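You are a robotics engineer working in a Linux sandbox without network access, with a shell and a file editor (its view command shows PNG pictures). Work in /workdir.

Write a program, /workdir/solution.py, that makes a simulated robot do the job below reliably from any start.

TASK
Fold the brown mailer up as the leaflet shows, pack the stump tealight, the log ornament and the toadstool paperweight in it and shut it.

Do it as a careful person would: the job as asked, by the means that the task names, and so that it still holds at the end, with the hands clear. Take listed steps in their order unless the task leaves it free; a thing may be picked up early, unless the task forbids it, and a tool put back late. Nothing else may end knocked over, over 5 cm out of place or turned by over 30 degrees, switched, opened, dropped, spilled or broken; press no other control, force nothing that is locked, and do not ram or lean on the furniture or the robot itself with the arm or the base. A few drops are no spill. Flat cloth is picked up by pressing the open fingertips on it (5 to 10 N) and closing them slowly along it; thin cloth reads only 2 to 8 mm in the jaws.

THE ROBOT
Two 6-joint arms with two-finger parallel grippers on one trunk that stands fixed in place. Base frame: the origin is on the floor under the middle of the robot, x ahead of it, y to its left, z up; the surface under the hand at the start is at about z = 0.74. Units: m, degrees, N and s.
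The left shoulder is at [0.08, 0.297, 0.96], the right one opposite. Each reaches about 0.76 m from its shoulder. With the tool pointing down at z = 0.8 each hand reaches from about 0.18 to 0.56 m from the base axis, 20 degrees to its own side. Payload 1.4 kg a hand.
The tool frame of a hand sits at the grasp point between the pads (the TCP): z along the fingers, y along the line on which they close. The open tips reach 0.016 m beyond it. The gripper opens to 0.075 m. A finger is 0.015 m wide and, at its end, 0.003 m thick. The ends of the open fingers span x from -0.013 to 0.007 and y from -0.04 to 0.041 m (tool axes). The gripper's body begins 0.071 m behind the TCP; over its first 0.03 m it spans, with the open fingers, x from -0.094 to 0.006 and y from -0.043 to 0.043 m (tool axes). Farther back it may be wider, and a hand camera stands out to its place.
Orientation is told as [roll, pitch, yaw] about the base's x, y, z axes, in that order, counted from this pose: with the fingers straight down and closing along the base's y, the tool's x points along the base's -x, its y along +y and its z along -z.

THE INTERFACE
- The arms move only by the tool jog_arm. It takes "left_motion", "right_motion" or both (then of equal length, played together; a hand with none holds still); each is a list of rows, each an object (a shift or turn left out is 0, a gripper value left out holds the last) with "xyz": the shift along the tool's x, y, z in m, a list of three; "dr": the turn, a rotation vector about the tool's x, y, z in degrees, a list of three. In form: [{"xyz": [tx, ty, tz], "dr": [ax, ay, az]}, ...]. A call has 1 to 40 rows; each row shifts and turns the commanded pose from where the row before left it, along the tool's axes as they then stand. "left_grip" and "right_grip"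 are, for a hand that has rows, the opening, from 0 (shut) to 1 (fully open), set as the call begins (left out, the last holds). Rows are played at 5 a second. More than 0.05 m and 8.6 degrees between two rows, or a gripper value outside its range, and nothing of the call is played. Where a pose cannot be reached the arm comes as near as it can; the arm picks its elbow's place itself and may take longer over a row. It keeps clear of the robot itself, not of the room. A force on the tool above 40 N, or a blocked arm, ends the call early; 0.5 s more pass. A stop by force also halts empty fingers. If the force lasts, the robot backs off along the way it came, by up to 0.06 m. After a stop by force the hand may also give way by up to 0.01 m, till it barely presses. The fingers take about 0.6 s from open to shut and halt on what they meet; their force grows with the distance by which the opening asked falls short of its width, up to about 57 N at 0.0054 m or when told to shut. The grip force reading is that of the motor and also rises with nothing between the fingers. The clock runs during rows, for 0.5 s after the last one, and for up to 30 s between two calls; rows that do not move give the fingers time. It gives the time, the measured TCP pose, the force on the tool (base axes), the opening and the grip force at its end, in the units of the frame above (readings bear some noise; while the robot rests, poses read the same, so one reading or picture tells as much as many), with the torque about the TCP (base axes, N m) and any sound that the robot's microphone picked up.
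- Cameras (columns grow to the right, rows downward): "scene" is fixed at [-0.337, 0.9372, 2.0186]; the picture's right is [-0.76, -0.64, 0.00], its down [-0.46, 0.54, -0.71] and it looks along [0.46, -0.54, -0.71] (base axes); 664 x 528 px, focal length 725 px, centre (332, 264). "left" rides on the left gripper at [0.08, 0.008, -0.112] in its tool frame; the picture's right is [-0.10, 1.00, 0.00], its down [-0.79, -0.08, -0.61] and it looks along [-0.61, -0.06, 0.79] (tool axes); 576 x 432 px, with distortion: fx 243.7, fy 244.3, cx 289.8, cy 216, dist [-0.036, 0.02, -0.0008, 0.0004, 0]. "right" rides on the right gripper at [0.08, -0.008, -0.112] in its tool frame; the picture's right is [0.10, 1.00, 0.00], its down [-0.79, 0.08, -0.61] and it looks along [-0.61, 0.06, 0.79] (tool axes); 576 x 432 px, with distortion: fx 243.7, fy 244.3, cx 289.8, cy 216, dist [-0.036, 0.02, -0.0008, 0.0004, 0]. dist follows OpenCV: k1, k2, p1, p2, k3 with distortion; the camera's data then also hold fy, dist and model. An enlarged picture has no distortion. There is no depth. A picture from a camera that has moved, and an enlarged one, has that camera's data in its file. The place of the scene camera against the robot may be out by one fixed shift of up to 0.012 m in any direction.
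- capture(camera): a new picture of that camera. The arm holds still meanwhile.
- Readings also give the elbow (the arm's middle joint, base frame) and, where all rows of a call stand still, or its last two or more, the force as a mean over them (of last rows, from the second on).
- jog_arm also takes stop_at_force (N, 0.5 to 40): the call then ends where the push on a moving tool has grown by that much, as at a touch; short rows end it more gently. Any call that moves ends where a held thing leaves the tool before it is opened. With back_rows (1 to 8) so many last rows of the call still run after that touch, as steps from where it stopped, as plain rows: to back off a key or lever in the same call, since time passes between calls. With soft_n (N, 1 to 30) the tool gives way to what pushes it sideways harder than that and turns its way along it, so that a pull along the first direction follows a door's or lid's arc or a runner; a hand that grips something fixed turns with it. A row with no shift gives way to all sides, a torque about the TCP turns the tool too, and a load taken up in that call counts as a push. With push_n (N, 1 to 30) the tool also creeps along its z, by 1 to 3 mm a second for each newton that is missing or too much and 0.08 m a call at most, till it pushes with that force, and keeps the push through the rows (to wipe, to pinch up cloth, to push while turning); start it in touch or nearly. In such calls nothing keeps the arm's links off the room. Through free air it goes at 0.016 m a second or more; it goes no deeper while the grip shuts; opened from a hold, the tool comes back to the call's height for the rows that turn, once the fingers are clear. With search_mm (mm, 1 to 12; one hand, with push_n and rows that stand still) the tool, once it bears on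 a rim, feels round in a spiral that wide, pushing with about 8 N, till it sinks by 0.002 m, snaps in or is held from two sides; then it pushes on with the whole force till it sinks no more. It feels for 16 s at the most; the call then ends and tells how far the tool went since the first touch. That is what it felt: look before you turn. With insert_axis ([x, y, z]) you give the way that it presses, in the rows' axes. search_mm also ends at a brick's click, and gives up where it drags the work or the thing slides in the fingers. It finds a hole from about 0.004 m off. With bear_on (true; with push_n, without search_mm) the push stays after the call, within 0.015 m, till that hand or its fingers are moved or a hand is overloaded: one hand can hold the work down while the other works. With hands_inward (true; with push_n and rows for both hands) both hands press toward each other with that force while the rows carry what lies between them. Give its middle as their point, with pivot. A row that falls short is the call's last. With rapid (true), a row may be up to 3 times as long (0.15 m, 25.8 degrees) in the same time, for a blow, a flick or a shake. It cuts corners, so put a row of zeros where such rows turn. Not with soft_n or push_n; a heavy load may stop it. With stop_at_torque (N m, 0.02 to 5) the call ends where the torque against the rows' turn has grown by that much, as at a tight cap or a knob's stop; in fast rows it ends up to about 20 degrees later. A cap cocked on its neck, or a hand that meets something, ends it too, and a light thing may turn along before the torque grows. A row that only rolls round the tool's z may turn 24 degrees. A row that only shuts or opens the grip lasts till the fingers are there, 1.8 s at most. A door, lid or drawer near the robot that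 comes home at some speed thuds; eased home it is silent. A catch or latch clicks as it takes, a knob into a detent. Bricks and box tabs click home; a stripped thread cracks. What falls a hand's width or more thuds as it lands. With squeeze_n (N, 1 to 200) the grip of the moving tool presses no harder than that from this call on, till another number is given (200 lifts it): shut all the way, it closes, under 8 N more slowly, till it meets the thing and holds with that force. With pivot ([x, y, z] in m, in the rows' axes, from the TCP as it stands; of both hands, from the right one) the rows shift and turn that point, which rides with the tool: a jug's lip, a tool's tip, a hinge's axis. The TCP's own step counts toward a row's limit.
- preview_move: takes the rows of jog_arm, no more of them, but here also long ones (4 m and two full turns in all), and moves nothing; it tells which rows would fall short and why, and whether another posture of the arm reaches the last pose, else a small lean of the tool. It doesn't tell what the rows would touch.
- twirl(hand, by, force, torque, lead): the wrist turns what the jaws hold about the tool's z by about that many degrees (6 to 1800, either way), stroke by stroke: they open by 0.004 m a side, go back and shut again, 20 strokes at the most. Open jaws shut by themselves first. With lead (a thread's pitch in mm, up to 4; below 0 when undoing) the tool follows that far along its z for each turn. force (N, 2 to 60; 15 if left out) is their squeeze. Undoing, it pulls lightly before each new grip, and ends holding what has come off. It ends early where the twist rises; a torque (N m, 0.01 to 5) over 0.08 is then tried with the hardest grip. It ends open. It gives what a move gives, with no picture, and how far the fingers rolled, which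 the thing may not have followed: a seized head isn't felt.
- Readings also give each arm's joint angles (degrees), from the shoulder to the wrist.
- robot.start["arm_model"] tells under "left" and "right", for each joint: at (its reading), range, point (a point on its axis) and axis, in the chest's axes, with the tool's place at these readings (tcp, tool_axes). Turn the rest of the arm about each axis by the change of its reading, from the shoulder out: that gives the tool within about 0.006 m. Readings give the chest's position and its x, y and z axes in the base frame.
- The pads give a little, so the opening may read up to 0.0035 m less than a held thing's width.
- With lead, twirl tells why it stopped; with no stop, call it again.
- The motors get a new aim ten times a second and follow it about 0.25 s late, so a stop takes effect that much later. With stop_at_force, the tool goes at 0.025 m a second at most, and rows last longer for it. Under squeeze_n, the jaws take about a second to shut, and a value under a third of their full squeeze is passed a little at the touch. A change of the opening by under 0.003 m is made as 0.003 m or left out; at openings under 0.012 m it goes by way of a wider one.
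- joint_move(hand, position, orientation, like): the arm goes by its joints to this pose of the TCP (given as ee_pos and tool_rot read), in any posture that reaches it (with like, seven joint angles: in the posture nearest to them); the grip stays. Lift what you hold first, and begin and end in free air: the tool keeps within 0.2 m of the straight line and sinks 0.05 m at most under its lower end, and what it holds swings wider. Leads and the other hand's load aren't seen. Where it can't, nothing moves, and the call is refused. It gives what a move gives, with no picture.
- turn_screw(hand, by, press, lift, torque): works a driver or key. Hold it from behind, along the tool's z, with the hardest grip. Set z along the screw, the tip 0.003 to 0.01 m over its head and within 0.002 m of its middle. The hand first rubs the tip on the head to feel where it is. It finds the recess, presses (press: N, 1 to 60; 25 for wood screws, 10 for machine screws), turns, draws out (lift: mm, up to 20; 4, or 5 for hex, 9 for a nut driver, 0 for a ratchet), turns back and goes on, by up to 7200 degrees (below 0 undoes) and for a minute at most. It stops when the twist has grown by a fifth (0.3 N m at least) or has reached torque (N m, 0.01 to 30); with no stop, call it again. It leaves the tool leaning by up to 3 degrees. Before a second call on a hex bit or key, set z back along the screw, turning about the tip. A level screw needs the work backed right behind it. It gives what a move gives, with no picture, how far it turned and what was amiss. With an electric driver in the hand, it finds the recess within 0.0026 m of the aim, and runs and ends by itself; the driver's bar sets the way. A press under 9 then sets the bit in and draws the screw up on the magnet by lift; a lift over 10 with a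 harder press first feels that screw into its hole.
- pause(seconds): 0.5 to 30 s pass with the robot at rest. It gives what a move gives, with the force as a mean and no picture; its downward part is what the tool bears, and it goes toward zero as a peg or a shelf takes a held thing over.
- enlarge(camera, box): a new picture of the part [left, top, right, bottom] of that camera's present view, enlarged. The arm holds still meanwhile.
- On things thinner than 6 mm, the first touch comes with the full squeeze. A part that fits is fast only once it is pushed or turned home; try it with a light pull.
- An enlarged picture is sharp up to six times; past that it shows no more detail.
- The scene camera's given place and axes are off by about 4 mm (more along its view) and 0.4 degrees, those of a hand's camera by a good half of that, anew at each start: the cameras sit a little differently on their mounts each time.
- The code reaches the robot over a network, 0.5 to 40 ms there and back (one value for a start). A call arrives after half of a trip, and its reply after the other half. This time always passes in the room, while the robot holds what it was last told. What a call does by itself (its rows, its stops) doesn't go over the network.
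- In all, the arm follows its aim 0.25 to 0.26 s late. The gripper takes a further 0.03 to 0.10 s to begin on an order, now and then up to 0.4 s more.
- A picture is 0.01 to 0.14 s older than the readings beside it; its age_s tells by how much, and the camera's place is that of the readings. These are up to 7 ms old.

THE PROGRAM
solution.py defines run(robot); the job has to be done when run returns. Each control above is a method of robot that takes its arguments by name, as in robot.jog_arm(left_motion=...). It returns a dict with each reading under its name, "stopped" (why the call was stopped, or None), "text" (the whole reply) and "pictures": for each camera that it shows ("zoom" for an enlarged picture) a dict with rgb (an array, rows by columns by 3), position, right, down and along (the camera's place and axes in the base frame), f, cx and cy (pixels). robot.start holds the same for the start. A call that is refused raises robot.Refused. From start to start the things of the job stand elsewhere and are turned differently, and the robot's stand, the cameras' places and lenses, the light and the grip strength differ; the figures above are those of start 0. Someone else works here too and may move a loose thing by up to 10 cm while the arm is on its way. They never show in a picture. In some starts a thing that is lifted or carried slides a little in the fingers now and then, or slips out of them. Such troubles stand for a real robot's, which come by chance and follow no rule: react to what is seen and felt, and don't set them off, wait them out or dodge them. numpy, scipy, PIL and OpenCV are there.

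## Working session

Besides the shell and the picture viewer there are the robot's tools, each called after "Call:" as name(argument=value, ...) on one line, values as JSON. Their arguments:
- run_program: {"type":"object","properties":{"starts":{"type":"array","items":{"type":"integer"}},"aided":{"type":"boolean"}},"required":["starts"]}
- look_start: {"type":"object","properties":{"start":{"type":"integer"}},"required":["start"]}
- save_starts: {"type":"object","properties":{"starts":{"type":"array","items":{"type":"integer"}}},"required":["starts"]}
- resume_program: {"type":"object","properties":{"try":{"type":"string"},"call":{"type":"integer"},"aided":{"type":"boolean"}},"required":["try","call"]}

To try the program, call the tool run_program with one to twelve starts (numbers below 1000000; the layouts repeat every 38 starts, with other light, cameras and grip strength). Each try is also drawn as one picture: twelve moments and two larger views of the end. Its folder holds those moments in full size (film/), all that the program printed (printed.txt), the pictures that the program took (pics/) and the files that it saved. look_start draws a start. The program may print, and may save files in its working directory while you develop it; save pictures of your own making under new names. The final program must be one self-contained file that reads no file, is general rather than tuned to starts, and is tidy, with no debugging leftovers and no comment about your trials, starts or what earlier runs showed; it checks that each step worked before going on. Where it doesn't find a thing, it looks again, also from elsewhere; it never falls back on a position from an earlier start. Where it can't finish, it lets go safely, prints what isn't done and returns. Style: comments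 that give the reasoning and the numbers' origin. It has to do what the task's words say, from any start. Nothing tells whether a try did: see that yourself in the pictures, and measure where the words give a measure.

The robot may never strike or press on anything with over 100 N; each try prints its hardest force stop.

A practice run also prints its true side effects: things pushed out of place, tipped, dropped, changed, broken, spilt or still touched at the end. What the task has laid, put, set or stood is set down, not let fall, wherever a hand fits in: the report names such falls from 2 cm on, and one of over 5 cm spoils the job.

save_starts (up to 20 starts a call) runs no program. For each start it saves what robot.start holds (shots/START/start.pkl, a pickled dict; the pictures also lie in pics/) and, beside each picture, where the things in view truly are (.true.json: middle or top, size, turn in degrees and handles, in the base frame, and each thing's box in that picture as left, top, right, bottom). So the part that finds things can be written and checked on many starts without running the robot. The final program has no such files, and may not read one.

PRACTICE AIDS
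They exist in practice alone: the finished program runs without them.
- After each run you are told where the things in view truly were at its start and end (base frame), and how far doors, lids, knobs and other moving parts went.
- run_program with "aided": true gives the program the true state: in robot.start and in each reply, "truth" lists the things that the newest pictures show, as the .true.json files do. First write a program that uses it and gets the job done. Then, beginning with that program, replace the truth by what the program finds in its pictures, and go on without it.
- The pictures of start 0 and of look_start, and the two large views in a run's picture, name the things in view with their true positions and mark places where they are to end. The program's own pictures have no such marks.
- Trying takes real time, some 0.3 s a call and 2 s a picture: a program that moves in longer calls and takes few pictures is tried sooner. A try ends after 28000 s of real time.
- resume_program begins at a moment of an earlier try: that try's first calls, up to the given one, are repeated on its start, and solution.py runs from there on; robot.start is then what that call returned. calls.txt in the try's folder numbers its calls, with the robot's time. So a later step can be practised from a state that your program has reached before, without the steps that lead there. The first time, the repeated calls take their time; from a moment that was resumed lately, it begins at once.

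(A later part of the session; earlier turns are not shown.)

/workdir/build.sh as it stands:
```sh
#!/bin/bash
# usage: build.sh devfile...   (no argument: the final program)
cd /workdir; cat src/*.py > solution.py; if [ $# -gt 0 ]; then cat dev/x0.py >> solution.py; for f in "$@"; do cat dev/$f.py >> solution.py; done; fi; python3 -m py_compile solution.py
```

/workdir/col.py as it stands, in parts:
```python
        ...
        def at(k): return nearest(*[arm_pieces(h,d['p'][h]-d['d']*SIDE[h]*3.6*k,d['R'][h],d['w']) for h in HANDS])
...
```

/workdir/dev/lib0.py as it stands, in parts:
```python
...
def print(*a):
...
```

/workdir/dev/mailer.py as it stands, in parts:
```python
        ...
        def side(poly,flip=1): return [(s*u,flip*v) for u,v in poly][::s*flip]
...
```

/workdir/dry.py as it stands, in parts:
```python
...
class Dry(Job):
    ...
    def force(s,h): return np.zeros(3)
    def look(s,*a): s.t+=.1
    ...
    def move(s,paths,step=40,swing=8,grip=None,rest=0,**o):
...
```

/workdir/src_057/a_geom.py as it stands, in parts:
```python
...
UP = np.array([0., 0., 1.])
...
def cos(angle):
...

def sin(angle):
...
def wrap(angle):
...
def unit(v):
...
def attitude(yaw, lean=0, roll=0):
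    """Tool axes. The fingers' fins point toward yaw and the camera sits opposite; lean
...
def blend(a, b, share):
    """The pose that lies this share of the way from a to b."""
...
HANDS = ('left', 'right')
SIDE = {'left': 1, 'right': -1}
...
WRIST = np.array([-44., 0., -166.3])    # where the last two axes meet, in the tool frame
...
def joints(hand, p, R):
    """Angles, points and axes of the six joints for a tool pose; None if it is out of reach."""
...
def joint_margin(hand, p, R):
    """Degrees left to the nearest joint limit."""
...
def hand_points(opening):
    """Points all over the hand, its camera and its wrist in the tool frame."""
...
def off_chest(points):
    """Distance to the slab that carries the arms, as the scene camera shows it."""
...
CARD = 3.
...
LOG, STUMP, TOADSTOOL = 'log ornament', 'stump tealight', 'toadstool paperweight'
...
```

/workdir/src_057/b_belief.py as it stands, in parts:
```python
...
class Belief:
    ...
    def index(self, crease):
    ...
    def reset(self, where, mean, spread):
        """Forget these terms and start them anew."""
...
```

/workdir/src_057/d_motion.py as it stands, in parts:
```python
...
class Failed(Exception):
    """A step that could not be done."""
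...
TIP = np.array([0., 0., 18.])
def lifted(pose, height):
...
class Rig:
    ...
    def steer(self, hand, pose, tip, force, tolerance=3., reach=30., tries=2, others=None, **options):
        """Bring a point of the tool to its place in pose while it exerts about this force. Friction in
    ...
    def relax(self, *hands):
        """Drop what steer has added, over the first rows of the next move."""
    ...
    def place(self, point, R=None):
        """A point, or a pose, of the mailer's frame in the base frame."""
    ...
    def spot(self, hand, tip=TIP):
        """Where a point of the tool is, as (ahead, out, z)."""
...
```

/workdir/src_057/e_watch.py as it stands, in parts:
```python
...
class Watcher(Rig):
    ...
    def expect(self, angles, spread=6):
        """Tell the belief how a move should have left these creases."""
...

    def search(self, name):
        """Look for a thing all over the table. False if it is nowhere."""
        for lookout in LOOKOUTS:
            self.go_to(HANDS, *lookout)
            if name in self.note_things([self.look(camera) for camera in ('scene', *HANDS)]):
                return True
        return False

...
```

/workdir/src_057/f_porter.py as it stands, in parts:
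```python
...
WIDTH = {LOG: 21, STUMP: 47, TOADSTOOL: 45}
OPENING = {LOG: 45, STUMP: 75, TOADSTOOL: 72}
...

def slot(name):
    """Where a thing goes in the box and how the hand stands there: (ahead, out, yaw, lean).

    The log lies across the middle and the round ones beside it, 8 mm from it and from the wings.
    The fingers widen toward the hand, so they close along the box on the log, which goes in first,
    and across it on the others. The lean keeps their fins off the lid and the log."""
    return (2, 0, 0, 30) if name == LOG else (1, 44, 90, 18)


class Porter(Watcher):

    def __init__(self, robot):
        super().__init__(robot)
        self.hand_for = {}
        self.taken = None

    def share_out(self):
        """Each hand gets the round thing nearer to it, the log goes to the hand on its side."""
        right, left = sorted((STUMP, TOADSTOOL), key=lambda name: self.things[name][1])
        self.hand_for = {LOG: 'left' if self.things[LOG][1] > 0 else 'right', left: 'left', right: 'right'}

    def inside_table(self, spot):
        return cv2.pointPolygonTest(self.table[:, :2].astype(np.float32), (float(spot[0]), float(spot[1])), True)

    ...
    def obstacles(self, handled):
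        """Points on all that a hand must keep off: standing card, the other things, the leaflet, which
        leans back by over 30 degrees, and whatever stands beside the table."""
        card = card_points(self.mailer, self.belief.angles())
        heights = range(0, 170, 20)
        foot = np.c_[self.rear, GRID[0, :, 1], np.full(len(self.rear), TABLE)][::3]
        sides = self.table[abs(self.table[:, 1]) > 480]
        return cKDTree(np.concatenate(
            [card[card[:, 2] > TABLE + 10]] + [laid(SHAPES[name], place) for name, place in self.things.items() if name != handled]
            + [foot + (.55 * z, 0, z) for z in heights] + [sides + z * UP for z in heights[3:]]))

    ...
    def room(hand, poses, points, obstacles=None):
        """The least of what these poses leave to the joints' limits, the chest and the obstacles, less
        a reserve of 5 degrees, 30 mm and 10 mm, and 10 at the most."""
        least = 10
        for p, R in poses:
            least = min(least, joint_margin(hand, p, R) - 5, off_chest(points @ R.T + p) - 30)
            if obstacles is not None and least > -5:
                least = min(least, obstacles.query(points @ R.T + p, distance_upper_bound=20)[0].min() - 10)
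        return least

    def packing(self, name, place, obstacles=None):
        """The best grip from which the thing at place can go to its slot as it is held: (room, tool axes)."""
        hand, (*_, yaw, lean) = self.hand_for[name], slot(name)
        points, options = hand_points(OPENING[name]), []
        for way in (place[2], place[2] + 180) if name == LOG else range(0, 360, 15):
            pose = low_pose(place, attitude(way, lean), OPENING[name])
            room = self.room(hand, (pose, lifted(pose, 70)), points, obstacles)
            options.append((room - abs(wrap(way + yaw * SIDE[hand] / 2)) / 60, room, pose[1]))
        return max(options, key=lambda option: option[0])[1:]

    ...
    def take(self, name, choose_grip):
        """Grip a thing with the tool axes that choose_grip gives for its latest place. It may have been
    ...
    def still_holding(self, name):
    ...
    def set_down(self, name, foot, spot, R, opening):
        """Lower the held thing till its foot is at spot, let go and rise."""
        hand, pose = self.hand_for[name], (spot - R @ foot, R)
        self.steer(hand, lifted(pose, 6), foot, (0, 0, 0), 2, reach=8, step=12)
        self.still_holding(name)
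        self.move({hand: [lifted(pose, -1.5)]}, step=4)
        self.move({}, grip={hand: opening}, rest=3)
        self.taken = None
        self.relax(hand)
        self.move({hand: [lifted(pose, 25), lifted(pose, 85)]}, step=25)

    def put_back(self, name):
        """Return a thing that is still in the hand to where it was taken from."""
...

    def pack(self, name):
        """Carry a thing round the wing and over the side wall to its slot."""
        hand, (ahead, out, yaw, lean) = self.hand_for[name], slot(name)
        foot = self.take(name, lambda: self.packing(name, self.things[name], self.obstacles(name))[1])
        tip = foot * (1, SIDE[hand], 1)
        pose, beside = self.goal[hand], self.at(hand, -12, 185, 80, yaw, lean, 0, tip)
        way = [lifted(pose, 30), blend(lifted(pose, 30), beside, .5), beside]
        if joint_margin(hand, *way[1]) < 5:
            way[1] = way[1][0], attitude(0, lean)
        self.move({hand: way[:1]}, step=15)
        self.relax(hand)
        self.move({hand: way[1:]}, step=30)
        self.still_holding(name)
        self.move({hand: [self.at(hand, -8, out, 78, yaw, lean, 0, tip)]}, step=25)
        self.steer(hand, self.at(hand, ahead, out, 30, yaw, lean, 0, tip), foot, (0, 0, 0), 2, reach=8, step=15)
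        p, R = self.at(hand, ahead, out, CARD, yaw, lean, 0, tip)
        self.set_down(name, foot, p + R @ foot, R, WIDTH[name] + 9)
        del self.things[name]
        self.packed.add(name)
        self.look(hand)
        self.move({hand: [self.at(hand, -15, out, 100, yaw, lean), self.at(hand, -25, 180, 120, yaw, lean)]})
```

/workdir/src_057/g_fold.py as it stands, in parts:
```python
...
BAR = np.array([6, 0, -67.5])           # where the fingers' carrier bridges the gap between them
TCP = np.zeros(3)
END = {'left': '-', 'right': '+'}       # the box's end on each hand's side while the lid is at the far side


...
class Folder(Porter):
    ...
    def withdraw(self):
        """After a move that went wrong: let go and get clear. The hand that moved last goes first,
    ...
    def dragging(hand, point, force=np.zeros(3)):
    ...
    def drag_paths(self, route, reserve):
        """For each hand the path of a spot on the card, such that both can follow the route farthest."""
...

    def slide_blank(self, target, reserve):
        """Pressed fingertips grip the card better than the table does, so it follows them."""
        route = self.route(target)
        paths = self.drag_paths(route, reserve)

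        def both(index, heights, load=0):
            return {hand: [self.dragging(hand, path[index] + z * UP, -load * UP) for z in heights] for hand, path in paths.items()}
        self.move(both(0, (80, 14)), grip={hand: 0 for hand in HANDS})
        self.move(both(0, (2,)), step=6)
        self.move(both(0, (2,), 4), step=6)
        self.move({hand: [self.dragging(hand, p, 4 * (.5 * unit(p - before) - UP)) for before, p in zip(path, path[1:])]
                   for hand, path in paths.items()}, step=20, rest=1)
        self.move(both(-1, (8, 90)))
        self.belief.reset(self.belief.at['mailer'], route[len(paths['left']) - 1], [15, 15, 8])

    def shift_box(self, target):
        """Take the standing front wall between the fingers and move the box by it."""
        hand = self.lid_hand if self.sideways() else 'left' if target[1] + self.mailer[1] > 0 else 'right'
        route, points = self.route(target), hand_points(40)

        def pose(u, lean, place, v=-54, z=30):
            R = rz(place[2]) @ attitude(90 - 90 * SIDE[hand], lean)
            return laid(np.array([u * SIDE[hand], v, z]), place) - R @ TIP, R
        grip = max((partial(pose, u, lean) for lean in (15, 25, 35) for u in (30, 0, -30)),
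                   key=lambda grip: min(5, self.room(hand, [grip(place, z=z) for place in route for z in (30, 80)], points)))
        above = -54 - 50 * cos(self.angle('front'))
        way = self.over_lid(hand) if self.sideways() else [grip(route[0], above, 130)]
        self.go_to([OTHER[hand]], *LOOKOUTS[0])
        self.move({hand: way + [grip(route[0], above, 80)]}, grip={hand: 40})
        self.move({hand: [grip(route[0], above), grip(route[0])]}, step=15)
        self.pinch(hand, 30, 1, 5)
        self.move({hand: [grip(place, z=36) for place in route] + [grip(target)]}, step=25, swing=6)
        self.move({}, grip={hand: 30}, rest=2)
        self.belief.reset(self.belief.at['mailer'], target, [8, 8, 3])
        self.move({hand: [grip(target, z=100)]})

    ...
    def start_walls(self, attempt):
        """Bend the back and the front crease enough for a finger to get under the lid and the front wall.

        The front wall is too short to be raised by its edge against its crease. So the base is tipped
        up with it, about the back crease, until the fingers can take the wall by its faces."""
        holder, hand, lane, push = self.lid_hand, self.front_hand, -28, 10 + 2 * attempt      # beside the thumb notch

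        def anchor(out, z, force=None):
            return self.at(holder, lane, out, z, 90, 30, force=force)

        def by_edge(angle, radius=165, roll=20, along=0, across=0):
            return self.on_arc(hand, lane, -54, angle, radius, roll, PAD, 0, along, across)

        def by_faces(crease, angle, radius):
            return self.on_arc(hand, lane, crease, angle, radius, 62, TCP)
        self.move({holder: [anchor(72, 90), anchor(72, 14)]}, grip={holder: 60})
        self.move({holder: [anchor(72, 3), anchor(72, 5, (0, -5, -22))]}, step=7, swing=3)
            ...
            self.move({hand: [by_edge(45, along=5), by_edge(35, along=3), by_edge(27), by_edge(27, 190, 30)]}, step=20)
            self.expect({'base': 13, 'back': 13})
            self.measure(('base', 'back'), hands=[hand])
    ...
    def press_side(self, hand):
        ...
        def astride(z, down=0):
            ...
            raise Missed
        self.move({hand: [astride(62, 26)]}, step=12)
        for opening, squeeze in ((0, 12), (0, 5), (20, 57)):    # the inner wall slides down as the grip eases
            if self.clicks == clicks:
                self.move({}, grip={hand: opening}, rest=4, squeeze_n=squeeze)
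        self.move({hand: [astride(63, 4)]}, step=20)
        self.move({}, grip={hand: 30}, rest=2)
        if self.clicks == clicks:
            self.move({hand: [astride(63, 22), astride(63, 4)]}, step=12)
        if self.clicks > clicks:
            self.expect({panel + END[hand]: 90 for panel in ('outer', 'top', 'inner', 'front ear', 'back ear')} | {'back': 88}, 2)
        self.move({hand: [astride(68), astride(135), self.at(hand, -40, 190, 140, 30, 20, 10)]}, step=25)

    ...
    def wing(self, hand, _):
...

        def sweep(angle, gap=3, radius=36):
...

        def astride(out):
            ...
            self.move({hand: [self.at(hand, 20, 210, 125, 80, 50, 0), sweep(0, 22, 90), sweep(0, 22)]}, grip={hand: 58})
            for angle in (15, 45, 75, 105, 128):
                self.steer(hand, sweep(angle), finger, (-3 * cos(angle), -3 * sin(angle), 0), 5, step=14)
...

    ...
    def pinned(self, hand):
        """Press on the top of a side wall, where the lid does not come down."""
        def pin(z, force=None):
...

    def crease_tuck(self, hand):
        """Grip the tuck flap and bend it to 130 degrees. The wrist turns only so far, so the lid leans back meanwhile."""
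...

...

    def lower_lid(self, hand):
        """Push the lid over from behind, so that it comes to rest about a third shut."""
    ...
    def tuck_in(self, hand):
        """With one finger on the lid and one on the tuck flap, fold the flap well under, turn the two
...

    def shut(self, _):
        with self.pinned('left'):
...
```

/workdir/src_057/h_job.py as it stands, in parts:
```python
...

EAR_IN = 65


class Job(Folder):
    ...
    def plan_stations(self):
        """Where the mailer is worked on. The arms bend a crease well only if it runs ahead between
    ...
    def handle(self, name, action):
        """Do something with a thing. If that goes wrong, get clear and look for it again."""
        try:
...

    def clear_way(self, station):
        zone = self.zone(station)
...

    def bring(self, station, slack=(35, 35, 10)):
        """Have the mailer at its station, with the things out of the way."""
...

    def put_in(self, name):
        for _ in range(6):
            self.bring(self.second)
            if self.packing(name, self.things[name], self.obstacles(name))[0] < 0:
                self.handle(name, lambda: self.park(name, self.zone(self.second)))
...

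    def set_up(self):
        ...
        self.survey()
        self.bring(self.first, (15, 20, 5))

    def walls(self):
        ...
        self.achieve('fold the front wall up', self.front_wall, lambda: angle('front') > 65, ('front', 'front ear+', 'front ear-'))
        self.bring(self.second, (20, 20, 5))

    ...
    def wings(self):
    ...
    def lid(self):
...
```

```bash
cd /workdir; grep -A1 "MARGIN" runs/057_start3/log.txt | tail -1 | cut -c1-250| sed -E 's/(fe|be|o|t|i)[+-]:-?[0-9]+ ?//g'; for s in 3 7 8 22; do echo == $s; ./G 057_start$s 'TRY start the front and back walls 0' 22 | grep -v stand_by | awk '/TRY fold|TRY start the front and back walls 1/{exit} {print}' | tail -n +3 | cut -c1-150; done
```

```text
  733s wing:516 L (109,116,101)>(110,118,98) F(-5,-1,0) w58.0 | F:90 B:90 w+:95 (434,-1,-95,0)
== 3
start_walls:117 R (-71,98,-33)>(-30,72,3) F(-1,-5,-22) w59.5  (347,25,-177,0)
SEE 118  0.80 0.60 card97 (348,26,-177) moved (0,0,0) base=0/0 B=0/0 err 
catch_edge:120 L (-28,107,16)>(-28,108,17) F(-4,1,1) w25.0  (347,25,-177,0)
catch_edge:121 L (-30,110,2)>(-29,109,7) F(0,-1,-4) w25.0  (347,25,-177,0)
catch_edge:122 L (-18,63,21)>(-27,98,8) F(0,-9,-1) w25.7  (347,25,-177,0)
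start_walls:123 L (-27,9,135)>(-31,20,133) F(1,-1,0) w25.0 base:6 B:6 (347,25,-177,6)
start_walls:124 L (-28,104,94)>(-28,104,94) F(-1,0,1) w25.0 base:6 B:6 (347,25,-177,6)
SEE 125  0.79 0.63 card95 (347,28,-177) moved (0,1,0) base=6/6 B=6/6 err 
!! WITHDRAW ['achieve:1851', 'act:2074', 'start_walls:1491']
withdraw:128 L (-29,102,93)>(-29,103,93) F(1,0,0) w41.1 base:6 B:6 (347,25,-177,6)
withdraw:129 L (-29,117,119)>(-30,117,116) F(-1,0,2) w41.1 base:6 B:6 (347,25,-177,6)
withdraw:130 L (-29,117,119)>(-30,117,116) F(0,0,0) w41.1 base:6 B:6 (347,25,-177,6)
withdraw:132 R (-31,74,3)>(-29,73,6) F(0,0,0) w74.6 base:7 B:7 (347,25,-177,7)
withdraw:133 R (-31,74,3)>(-29,73,6) F(2,-1,-1) w74.6 base:7 B:7 (347,25,-177,7)
withdraw:134 R (-31,74,109)>(-32,75,106) F(1,-1,1) w74.6 base:7 B:7 (347,25,-177,7)
SEE 136  0.80 0.58 0.58 card98 (347,27,-177) moved (0,-1,0) base=7/7 B=7/7 F=-1/1 err 
== 7
start_walls:92 R (-73,98,-37)>(-31,71,1) F(-1,-6,-20) w60.0  (362,38,-175,0)
SEE 93  0.68 0.73 card98 (357,37,-176) moved (0,0,0) base=0/0 B=0/0 err 
catch_edge:95 L (-28,107,16)>(-28,105,18) F(0,-1,-2) w25.0  (362,38,-175,0)
catch_edge:96 L (-30,110,2)>(-29,108,6) F(2,-2,-4) w25.0  (362,38,-175,0)
catch_edge:97 L (-18,63,21)>(-27,96,8) F(0,-8,1) w25.6  (362,38,-175,0)
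start_walls:98 L (-27,9,135)>(-26,15,135) F(2,-1,0) w25.0 base:5 B:5 (362,38,-175,5)
start_walls:99 L (-28,104,94)>(-29,103,92) F(2,0,0) w25.0 base:5 B:5 (362,38,-176,5)
SEE 100  0.65 0.69 card97 (357,37,-176) moved (0,1,0) base=5/5 B=4/5 err 
!! WITHDRAW ['achieve:1851', 'act:2074', 'start_walls:1491']
withdraw:103 L (-30,103,92)>(-30,102,92) F(0,0,0) w41.0 base:5 B:5 (362,38,-176,5)
withdraw:104 L (-30,117,118)>(-31,117,114) F(0,1,2) w41.0 base:5 B:5 (362,38,-176,5)
withdraw:105 L (-30,117,118)>(-31,117,114) F(0,1,1) w41.0 base:5 B:5 (362,38,-176,5)
withdraw:107 R (-31,72,2)>(-29,72,5) F(1,-1,-1) w74.8 base:6 B:6 (362,38,-176,6)
withdraw:108 R (-31,72,2)>(-29,72,5) F(0,0,-1) w74.8 base:6 B:6 (362,38,-176,6)
withdraw:109 R (-31,72,109)>(-31,74,107) F(0,-1,1) w74.8 base:6 B:6 (362,38,-176,6)
SEE 111  0.60 0.68 0.67 card97 (357,37,-176) moved (0,0,0) base=6/6 B=6/6 F=-2/-1 err 
== 8
start_walls:133 L (-76,95,-39)>(-29,73,6) F(-1,-5,-23) w60.5  (375,-32,-5,0)
SEE 134  0.77 0.64 card96 (376,-32,-5) moved (0,-1,0) base=0/0 B=0/0 err 
catch_edge:136 R (-28,107,16)>(-27,108,19) F(-1,-1,-2) w25.1  (375,-32,-5,0)
catch_edge:137 R (-30,110,1)>(-30,110,5) F(1,0,-4) w25.1  (375,-32,-5,0)
catch_edge:138 R (-19,62,21)>(-28,97,7) F(-1,-8,0) w25.7  (375,-32,-5,0)
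start_walls:139 R (-28,9,134)>(-32,17,133) F(0,-2,0) w25.1 base:6 B:6 (375,-32,-5,6)
start_walls:140 R (-28,104,94)>(-29,102,93) F(-2,2,2) w25.1 base:6 B:6 (375,-32,-5,6)
SEE 141  0.73 0.68 card96 (376,-34,-5) moved (0,-2,0) base=6/6 B=5/6 err 
!! WITHDRAW ['achieve:1851', 'act:2074', 'start_walls:1491']
withdraw:144 R (-29,100,93)>(-30,100,92) F(0,0,0) w41.0 base:6 B:6 (375,-32,-5,6)
withdraw:145 R (-29,115,119)>(-30,116,118) F(-2,1,1) w41.0 base:6 B:6 (375,-32,-5,6)
withdraw:146 R (-29,115,119)>(-30,116,118) F(-1,0,0) w41.0 base:6 B:6 (375,-32,-5,6)
withdraw:148 L (-30,76,6)>(-29,74,8) F(1,0,0) w75.1 base:6 B:6 (375,-32,-5,6)
withdraw:149 L (-30,76,6)>(-29,74,8) F(0,0,0) w75.1 base:6 B:6 (375,-32,-5,6)
withdraw:150 L (-30,76,109)>(-32,75,106) F(-3,1,1) w75.1 base:6 B:6 (375,-32,-5,6)
SEE 152  0.80 0.65 0.61 card97 (376,-32,-5) moved (0,2,0) base=7/6 B=7/6 F=-2/0 err 
== 22
start_walls:106 R (-77,96,-41)>(-29,73,4) F(0,-4,-23) w59.8  (381,27,-177,0)
SEE 107  0.65 0.46 card98 (391,30,-177) moved (0,1,0) base=0/0 B=0/0 err 
catch_edge:109 L (-28,107,16)>(-27,108,16) F(-1,0,-1) w24.8  (381,27,-177,0)
catch_edge:110 L (-30,110,1)>(-30,109,6) F(0,-1,-3) w24.8  (381,27,-177,0)
catch_edge:111 L (-21,62,20)>(-29,97,7) F(0,-9,-1) w25.5  (381,27,-177,0)
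start_walls:112 L (-29,8,133)>(-30,43,130) F(0,-8,-5) w25.5 base:45 F:8 B:44 (382,12,-177,45)
start_walls:113 L (-28,104,94)>(-28,105,91) F(-3,1,1) w24.8 base:14 B:14 (381,26,-177,14)
SEE 114  0.57 0.44 card98 (391,30,-177) moved (0,0,0) base=15/14 B=14/14 err 
start_walls:116 L (-28,129,45)>(-31,128,45) F(2,1,-1) w39.9 base:14 B:14 (381,26,-177,14)
start_walls:117 L (-28,78,31)>(-27,78,35) F(-1,0,0) w39.9 base:14 B:14 (381,26,-177,14)
start_walls:118 L (-28,78,31)>(-27,76,38) F(0,-1,-1) w2.4 base:13 F:12 B:13 (381,26,-177,13)
start_walls:119 R (-28,97,90)>(-30,99,86) F(1,1,1) w59.8 base:13 F:12 B:13 (381,26,-177,13)
start_walls:120 L (-32,77,12)>(-28,70,22) F(1,-2,-4) w2.4 F:49 B:14 (379,24,-177,0)
start_walls:121 L (-28,78,14)>(-28,76,17) F(2,1,-1) w2.4 F:26 B:14 (379,24,-177,1)
start_walls:122 L (-28,78,14)>(-28,76,17) F(0,0,-1) w25.5 base:2 F:21 B:14 (379,24,-177,2)
start_walls:123 L (-28,122,38)>(-29,122,35) F(-2,0,2) w25.5 base:2 F:21 B:14 (379,24,-177,2)
SEE 125  0.63 0.50 0.48 card99 (389,25,-177) moved (-2,-5,-1) base=2/2 B=14/14 F=20/21 err 
```

```bash
cd /workdir; for s in 3 7 8 22 26 29 10 5 15; do grep -A1 "catch_edge" runs/057_start$s/log.txt | grep "start_walls" | cut -c1-150| sed -E "s/^ +[0-9]+s /$s /"; done; cat t1.py; sed -n 1,60p dry.py
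```

```text
3 start_walls:123 L (-27,9,135)>(-31,20,133) F(1,-1,0) w25.0 | base:6 B:6 (347,25,-177,6)
3 start_walls:146 L (-27,7,133)>(-26,31,117) F(1,-5,4) w25.5 | base:38 F:34 B:38 t+:-11 (348,14,-177,38)
7 start_walls:98 L (-27,9,135)>(-26,15,135) F(2,-1,0) w25.0 | base:5 B:5 (362,38,-175,5)
7 start_walls:121 L (-28,7,133)>(-29,33,115) F(2,-7,2) w25.4 | base:33 F:43 B:33 t+:-3 (363,30,-176,33)
8 start_walls:139 R (-28,9,134)>(-32,17,133) F(0,-2,0) w25.1 | base:6 B:6 (375,-32,-5,6)
8 start_walls:162 R (-29,7,131)>(-28,32,114) F(0,-5,4) w25.4 | base:36 F:37 B:36 o-:2 t-:-5 (376,-22,-5,36)
22 start_walls:112 L (-29,8,133)>(-30,43,130) F(0,-8,-5) w25.5 | base:45 F:8 B:44 o+:5 (382,12,-177,45)
26 start_walls:96 L (-29,9,133)>(-32,44,130) F(-1,-7,-5) w25.4 | base:45 F:8 B:44 o+:4 (385,17,-176,45)
29 start_walls:91 R (-28,9,134)>(-30,40,131) F(2,-8,-4) w25.5 | base:46 F:8 B:46 o-:4 (388,-11,-4,46)
10 start_walls:87 L (-29,9,133)>(-32,43,130) F(1,-8,-4) w25.6 | base:45 F:8 B:45 o+:4 (391,19,-177,45)
5 start_walls:158 L (-29,8,133)>(-30,43,127) F(1,-8,-5) w25.5 | base:44 F:8 B:44 o+:4 (391,19,-176,44)
15 start_walls:102 L (-31,7,130)>(-30,39,130) F(3,-8,-5) w25.5 | base:46 F:8 B:46 o+:4 (437,10,-177,46)
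exec(open('dry.py').read())
s=Dry(400,20,float(sys.argv[1]),things={LOG:(420,380,30),STUMP:(330,330,0),TOADSTOOL:(420,-350,0)},foot=float(sys.argv[2]))
s.share_out(); s.plan_stations(); print(s.first,s.second); s.survey(); s.bring(s.first,(15,20,5))
for st in s.STEPS[1:int(sys.argv[3])]:
    print('==',st,round(s.t)); getattr(s,st)()
print(s.t)
"""Dry run: an exact robot; reports joint margins and clearances of every move."""
import sys,glob,builtins,json
exec(open('/workdir/col.py').read().split("if __name__")[0])
for f in sorted(glob.glob('/workdir/src/*.py'))[1:]: exec(open(f).read())
def ints(a): return '-' if a is None else '(' + ','.join('%d' % round(k) for k in a) + ')'
def panel_pieces(b):
    return {n:(np.c_[PANELS[n][3],np.zeros(len(PANELS[n][3]))]@R.T+t,1.5) for n,(R,t,_) in b.panels(b.x).items()}
class Dry(Job):
    lim=dict(joint=3,card=3,table=15,chest=20,arms=40,things=5); skip=(); cards=True
    def __init__(s,x,y,yaw,angles={},things={},edge=200,foot=700):
        s.belief=b=Belief(); b.x[:]=0; b.x[b.at['mailer']]=x,y,yaw; s.set(angles); s.things={k:np.array(v,float) for k,v in things.items()}
        s.goal={h:(np.array([300,400*SIDE[h],950.]),attitude(0)) for h in HANDS}; s.w={h:0 for h in HANDS}; s.t=0; s.n=0; s.trim={h:np.zeros(3) for h in HANDS}
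        s.reply={'time':0,'stopped':None,'text':''}; s.robot=s; s.clicks=0; s.lost=set(); s.packed=set(); s.held=s.taken=None
        s.table=np.pad(rim(np.array([(edge,-540),(900,-540),(900,650),(edge,650)],float),20)[0],((0,0),(0,1)),constant_values=TABLE)
        s.rear=np.where(abs(GRID[0,:,1])<180,foot,900.)
    def set(s,angles):
        for k,v in angles.items(): s.belief.x[s.belief.index(k)]=v
    def pose(s,h): return s.goal[h]
    def opening(s,h): return s.w[h] or 6
    def force(s,h): return np.zeros(3)
    def look(s,*a): s.t+=.1
    def measure(s,*a,**k): return [],1
    def settle(s,*h): pass
    def note_things(s,v): return list(s.things)
    def pinch(s,h,sq,lo,hi,rest=5): s.w[h]=(lo+hi)/2; s.t+=.7+.2*rest; s.clicks+=lo==6
    def still_holding(s,n): pass
    def take(s,name,g): s.held=name; return super().take(name,g)
    def move(s,paths,step=40,swing=8,grip=None,rest=0,**o):
        s.w.update(grip or {}); s.clicks+=o.get('squeeze_n')==12; rep={}; s.t+=.7+.2*rest
        def note(k,v,what):
            if k not in rep or v<rep[k][0]: rep[k]=(v,what)
        P=panel_pieces(s.belief); P={k:v for k,v in P.items() if not k.startswith(s.skip or '#')}
        T={k[:3]:(laid(SHAPES[k],v),0) for k,v in s.things.items() if k!=s.held}
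        for k in range(max([len(p) for p in paths.values()],default=0)):
            legs={h:(s.goal[h],paths[h][k] if k<len(paths.get(h,())) else s.goal[h]) for h in HANDS}
            s.t+=.2*max(1,np.ceil(max(max(np.linalg.norm(b[0]-a[0])/step,np.linalg.norm(turn_vector(a[1].T@b[1]))/swing) for a,b in legs.values())-.01))
            n=int(max(max(np.linalg.norm(b[0]-a[0])/25,np.linalg.norm(turn_vector(a[1].T@b[1]))/10) for a,b in legs.values()))+1
            for i in range(n):
                A={}
                for h,(a,b) in legs.items():
                    p,R=blend(a,b,(i+1)/n); J=joints(h,p,R); tag='%s%d'%(h[0],k)
                    if J is None: note('joint',-99,tag); continue
                    A[h]=arm_pieces(h,p,R,s.w[h])
                    if h not in paths: continue
                    m=np.minimum(J[0]-JOINT_RANGE[:,0],JOINT_RANGE[:,1]-J[0]); note('joint',m.min(),tag+' J%d'%(m.argmin()+1))
                    if s.cards: d,pa,pb=nearest(A[h],P,skip=('tip+','tip-')); note('card',d,'%s %s/%s'%(tag,pa,pb))
                    if T: d,pa,pb=nearest(A[h],T); note('things',d,'%s %s/%s'%(tag,pa,pb))
                    for nm,(v,r) in A[h].items():
                        if nm in('upper','fore'): continue
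                        if not nm.startswith('tip'): note('table',v[:,2].min()-r-TABLE,tag+' '+nm)
                        note('chest',off_chest(v)-r,tag+' '+nm)
                if len(A)==2 and s.cards:
                    d,pa,pb=nearest(A['left'],A['right']); note('arms',d,'%d %s/%s'%(k,pa,pb))
            for h in HANDS: s.goal[h]=legs[h][1]
        f=sys._getframe(1); f=f.f_back if f.f_code.co_name in('steer','brace') else f
        bad=['%s %.0f (%s)'%(k,v,w) for k,(v,w) in rep.items() if v<s.lim[k]]
        if bad: builtins.print('%s:%d'%(f.f_code.co_name,f.f_lineno),'; '.join(bad))
# commands under load lie beyond the true pose; the dry run checks the true poses
pressing=lambda hand,pose,point,force: pose
```

```bash
cd /workdir; python3 - <<'E'
import re
def sub(f,a,b):
    s=open('src/'+f).read(); assert s.count(a)==1,(f,a,s.count(a)); open('src/'+f,'w').write(s.replace(a,b))
def between(f,a,b,new):
    s=open('src/'+f).read(); i=s.index(a); j=s.index(b,i) if b else len(s); open('src/'+f,'w').write(s[:i]+new+s[j:])
f='f_porter.py'
between(f,'def slot(name):','class Porter','''# The things lie in a row along the box, the log across it in the middle. These are their places toward
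# the stump's end; they leave 6 mm between the things and 13 mm to the wings.
ROW = {STUMP: 42, LOG: -2, TOADSTOOL: -43}
PACKING_LEAN = 32                       # keeps the fingers' fins and the wrist off the standing lid


''')
between(f,'        self.hand_for = {}','    def inside_table','''        self.hand_for = {}
        self.taken = None

    def share_out(self):
        """Each thing goes to the hand on its side."""
        self.hand_for = {name: 'left' if place[1] > 0 else 'right' for name, place in self.things.items()}

''')
between(f,'''        least = 10
''','    def packing','''        least = 10
        for p, R in poses:
            least = min(least, joint_margin(hand, p, R) - 5, off_chest(points @ R.T + p) - 30)
            if obstacles is not None and least > -5:
                # The fifth joint's motor, 31 mm in radius, stands out by 100 mm along its axis.
                motor = p + R @ WRIST + np.outer((50, 100), joints(hand, p, R)[2][4])
                least = min(least, obstacles.query(points @ R.T + p, distance_upper_bound=20)[0].min() - 10,
                            obstacles.query(motor)[0].min() - 41)
        return least

''')
sub(f,"heights = range(0, 170, 20)","heights = range(0, 270, 20)")
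sub(f,"for z in heights[3:]]","for z in heights[3:9]]")
sub(f,"hand, (*_, yaw, lean) = self.hand_for[name], slot(name)\n        points, options = hand_points(OPENING[name]), []","hand, points, options = self.hand_for[name], hand_points(OPENING[name]), []")
sub(f,"attitude(way, lean), OPENING[name])\n            room","attitude(way, PACKING_LEAN), OPENING[name])\n            room")
sub(f,"abs(wrap(way + yaw * SIDE[hand] / 2)) / 60","abs(wrap(way)) / 60")
between(f,'    def pack(self, name):',None,'''    def pack(self, name):
        """Carry a thing past the wing and over the side wall to its place in the row."""
        hand = self.hand_for[name]
        out = ROW[name] * SIDE[hand] * SIDE[self.hand_for[STUMP]]
        # The fingers widen toward the hand, so near an end wall the hand tilts away from it. The
        # thing then lands on one edge, with its middle some 4 mm up.
        roll = -out / 4.7
        foot = self.take(name, lambda: self.packing(name, self.things[name], self.obstacles(name))[1])

        def carried(ahead, out, z, roll=0):
            return self.at(hand, ahead, out, z, 0, PACKING_LEAN, roll, foot)
        pose, beside = self.goal[hand], carried(-12, 185, 80)
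        way = [lifted(pose, 30), blend(lifted(pose, 30), beside, .5), beside]
        if joint_margin(hand, *way[1]) < 5:
            way[1] = way[1][0], beside[1]
        self.move({hand: way[:1]}, step=15)
        self.relax(hand)
        self.move({hand: way[1:]}, step=30)
        self.still_holding(name)
        self.move({hand: [carried(-6, out, 78)]}, step=25)
        self.steer(hand, carried(1, out, 32, roll), foot, (0, 0, 0), 2, reach=8, step=15)
        p, R = carried(1, out, CARD + WIDTH[name] / 2 * sin(abs(roll)), roll)
        self.set_down(name, foot, p + R @ foot, R, WIDTH[name] + 6)
        self.note_packed(name)
        self.look(hand)
        self.move({hand: [carried(-15, out, 100), carried(-25, 180, 120)]})
''')
sub('e_watch.py','''    def search(self, name):''','''    def note_packed(self, name):
        del self.things[name]
        self.packed.add(name)

    def search(self, name):''')

f='h_job.py'
between(f,'        """Do something with a thing.','    def clear_way','''        """Do something with a thing. If that goes wrong, get clear and look for it again. One that has
        slipped out over the box and is nowhere on the table lies in the box."""
        try:
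            action()
        except Missed:
            over_box = self.taken is not None and (abs(self.spot(self.hand_for[name])[:2]) < (65, 110)).all()
            with suppress(Missed):
                self.put_back(name)
            self.withdraw()
            if name not in self.packed and not self.search(name):
                if not over_box or self.angle('outer+') < 80:
                    raise Failed('find the ' + name)
                self.note_packed(name)

''')
between(f,'    def bring(','            try:','''    def bring(self, station, closeness=1.):
        """Have the mailer at its station, with the things out of the way. The arms' reach allows for
        SLACK; before a long stretch of work a part of that is aimed for, at first."""
        reserve = 0
        for attempt in range(9):
            self.clear_way(station)
            if (abs(self.mailer - station) < SLACK * min(1, closeness + attempt / 6)).all():
                return
''')
sub(f,"EAR_IN = 65\n","EAR_IN = 65\nSLACK = np.array([30, 35, 9])\n")
sub(f,"self.bring(self.first, (15, 20, 5))","self.bring(self.first, .4)")
sub(f,"self.bring(self.second, (20, 20, 5))","self.bring(self.second, .5)")
sub(f,'''            self.bring(self.second)
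            if self.packing''','''            self.bring(self.second)
            if self.packing''')

f='g_fold.py'
between(f,'    def slide_blank(','    def shift_box','''    def slide_blank(self, target, reserve):
        """Pressed fingertips grip the card better than the table does, so it follows them. The soft arms
        trail by some 20 mm, so they are aimed anew on the way, or the tips would work against each other."""
        route, load = self.route(target), 8
        paths = self.drag_paths(route, reserve)

        def both(index, heights, load=0):
            return {hand: [self.dragging(hand, path[index] + z * UP, -load * UP) for z in heights] for hand, path in paths.items()}
        self.move(both(0, (80, 14)), grip={hand: 0 for hand in HANDS})
        self.move(both(0, (2,)), step=6)
        self.move(both(0, (2,), load), step=8)
        last = len(paths['left']) - 1
        for stage in np.array_split(np.arange(1, last + 1), (last + 2) // 3) + [[last]]:
            self.move({hand: [self.dragging(hand, path[k], load * (TABLE_FRICTION * unit(path[k] - path[k - 1]) - UP)) for k in stage]
                       for hand, path in paths.items()}, step=15)
            for hand, path in paths.items():
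                p, R = self.pose(hand)
                self.trim[hand] = (self.trim[hand] + (path[stage[-1]] - p - R @ TIP) * (.8, .8, 0)).clip(-25, 25)
        self.relax(*HANDS)
        self.move(both(-1, (2,), load / 2))
        self.move(both(-1, (8, 90)))
        self.belief.reset(self.belief.at['mailer'], route[last], [15, 15, 8])

''')
sub(f,"TCP = np.zeros(3)\n","TCP = np.zeros(3)\nTABLE_FRICTION = .45                    # under card\n")
sub(f,"-28, 10 + 2 * attempt ","-28, 11.5 + 1.5 * attempt ")
sub(f,"self.expect({'base': 13, 'back': 13})","self.expect({'base': 12, 'back': 12, 'front': 5})")
between(f,"        self.move({hand: [astride(62, 26)]}, step=12)","        if self.clicks > clicks:\n            self.expect",'''        self.move({hand: [astride(62, 26)]}, step=12)
        self.move({}, grip={hand: 0}, rest=4, squeeze_n=10)     # the inner wall slides down as the grip eases
        for down in (29, 32, 35, 38):       # the tabs take about 28 N, and the robot stops at 40 N
            if self.clicks == clicks and np.linalg.norm(self.force(hand)) < 35:
                self.move({hand: [astride(62, down)]}, step=8, rest=3)
        self.move({hand: [astride(63, 4)]}, step=20)
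        self.move({}, grip={hand: 30}, rest=2)
''')
between(f,"            for angle in (15, 45, 75, 105, 128):","            self.relax(hand)\n            self.move({hand: [astride(52)]}",'''            # The fresh crease gives with a jerk. That has to happen before the other finger passes behind the lid.
            self.steer(hand, sweep(15, radius=32), finger, (-3, -1, 0), 8, tries=1, step=14)
            self.steer(hand, sweep(48, radius=30), finger, (-3.5, -2, 0), 7, reach=45, tries=5, step=14)
            for angle in (75, 105, 128):
                self.steer(hand, sweep(angle), finger, (-3 * cos(angle), -3 * sin(angle), 0), 5, step=14)
''')
between(f,'        """Press on the top of a side wall, where','    def crease_tuck','''        """Press on the top of a side wall, where the lid does not come down. That ridge is only 7 mm wide,
        so the lower finger first feels for the wall's outer face, which sets the upper one right."""
        finger = np.array([0, -6, 17])

        def pin(out, z, force=None):
            return self.at(hand, 0, out, z, 0, 20, 60, finger, force)
        self.move({hand: [self.at(hand, -10, 175, 120, 0, 20, 45), pin(106, 80)]}, grip={hand: 12})
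        self.steer(hand, pin(97, 67), finger, (0, 0, 0), 2, step=10)
        self.move({hand: [pin(86, 67), pin(86, 57)]}, step=5)
        self.move({hand: [pin(88, 62, (0, -3, -22))]}, step=7, swing=3)
        if self.spot(hand, finger)[2] < 52:
            raise Missed
        yield
        self.relax(hand)
        self.move({hand: [pin(90, 64), pin(98, 70)]}, step=12)
        self.move({hand: [pin(140, 105)]})

''')
between(f,'    def shut(self, _):',None,'''    def press_lid(self, hand):
        def tip(out, z, down=0):
            return self.at(hand, -25, out, z, 20, 25, 10, force=(0, 0, -down))
        self.move({hand: [tip(130, 135), tip(10, 115), tip(10, 85)]}, grip={hand: 0})
        self.move({hand: [tip(10, 64), tip(10, 62, 8)]}, step=8)
        self.move({hand: [tip(10, 68), tip(10, 100)]}, step=15, rest=5)

    def shut(self, _):
        if self.angle('lid') < 72:      # from there on the tuck flap is behind the front wall
            with self.pinned('left'):
                if self.angle('tuck') < 50:
                    self.crease_tuck('right')
                if self.angle('lid') < 25:
                    self.lower_lid('right')
                self.tuck_in('right')
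        self.press_lid('right')
''')
E
sed -i 's/s.bring(s.first,(15,20,5))/s.bring(s.first,.4)/' t1.py; sed -i "s/o.get('squeeze_n')==12/o.get('squeeze_n')==10/" dry.py; time python3 t1.py -70 700 8 2>&1 | grep -v -E "^(crease_top|roll_side|ear|wing|overbend|back_wall|front_wall|raise_side|start_walls|press_side|tuck_in|crease_tuck|lower_lid):[0-9]+ card[^;]*$"
```

```text
[390. -35.   0.] [420.   0. -90.]
== walls 40
overbend:218 arms 36 (1 j5/plate)
shift_box:150 card -6 (l8 stick/wing-)
== all_ears 137
ear:285 chest 17 (l1 cam)
ear:285 chest 15 (r1 cam)
== outer_walls 202
base_held:262 card 2 (r0 plate/front ear+)
base_held:262 card 2 (l0 plate/front ear-)
== inner_walls 259
== contents 345
== wings 418
== lid 474
531.6999999999978
real	0m23.512s
user	0m22.747s
sys	0m0.209s
```

```bash
cd /workdir; cat > t10.py <<'E'
exec(open('dry.py').read())
from multiprocessing import Pool
import io,contextlib
def one(c):
    s=Dry(*c,{'back':84,'front':82},things={LOG:(420,380,30),STUMP:(330,330,0),TOADSTOOL:(420,-350,0)})
    s.lim=dict(joint=0,card=-99,table=10,chest=15,arms=30,things=-99)
    s.share_out(); s.plan_stations(); s.second=np.array(c,float)
    b=io.StringIO()
    with contextlib.redirect_stdout(b):
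        for st in s.STEPS[2:]: getattr(s,st)()
    o={}
    for l in b.getvalue().split('\n'):
        for m in __import__('re').finditer(r'(\w+) (-?\d+) \((.*?)\)',l):
            k=l.split(':')[0]+' '+m[1]; o[k]=min(o.get(k,(99,)),(int(m[2]),m[3]))
    return c,' | '.join('%s %d %s'%(k,*v) for k,v in o.items())
with Pool(8) as p:
    for c,t in p.map(one,[(450,0,-90),(440,35,-81),(440,-35,-81),(395,0,-90),(400,35,-99),(400,-35,-99),(420,0,-99),(420,35,-90)]): print(c,t)
E
python3 t10.py
```

```text
(450, 0, -90) crease_tuck joint -99 r2
(440, 35, -81) wing joint -99 r1 | crease_tuck joint -99 r0 | lower_lid joint -99 r0 | tuck_in joint -3 r0 J4
(440, -35, -81) raise_side joint -10 r0 J4 | press_side arms 26 0 j5/nub | wing joint -99 r0 | crease_tuck joint -99 r2 | lower_lid joint -99 r0 | tuck_in joint -3 r0 J4
(395, 0, -90) ear chest 6 r2 cam
(400, 35, -99) ear chest -5 r1 stick | press_side arms 18 0 nub/j5 | wing joint -99 l1
(400, -35, -99) ear chest -5 r1 stick
(420, 0, -99) ear chest 0 r1 cam | press_side arms 30 0 nub/j5 | wing joint -99 l1
(420, 35, -90) 
```

```bash
cd /workdir; python3 - <<'E'
def sub(f,a,b):
    s=open('src/'+f).read(); assert s.count(a)==1,(f,a,s.count(a)); open('src/'+f,'w').write(s.replace(a,b))
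f='h_job.py'
sub(f,"SLACK = np.array([30, 35, 9])\n","")
sub(f,'''        """Have the mailer at its station, with the things out of the way. The arms' reach allows for
        SLACK; before a long stretch of work a part of that is aimed for, at first."""
        reserve = 0
''','''        """Have the mailer at its station, with the things out of the way. The slack is what the joints'
        ranges allow; it widens with each try, since a poor place is still better than giving up."""
        slack, reserve = np.array((35, 35, 10) if station is self.first else (18, 28, 5.5)), 0
''')
sub(f,"SLACK * min(1, closeness + attempt / 6)","slack * (closeness + attempt / 6)")
sub(f,"self.bring(self.second, .5)","self.bring(self.second, .7)")
E
./build.sh none; rm -rf src_058; cp -r src src_058; python3 t1.py -110 700 8 2>&1 | grep -E "joint|arms|j5|Error|rror:"
```

```text
overbend:218 arms 36 (1 plate/j5)
```

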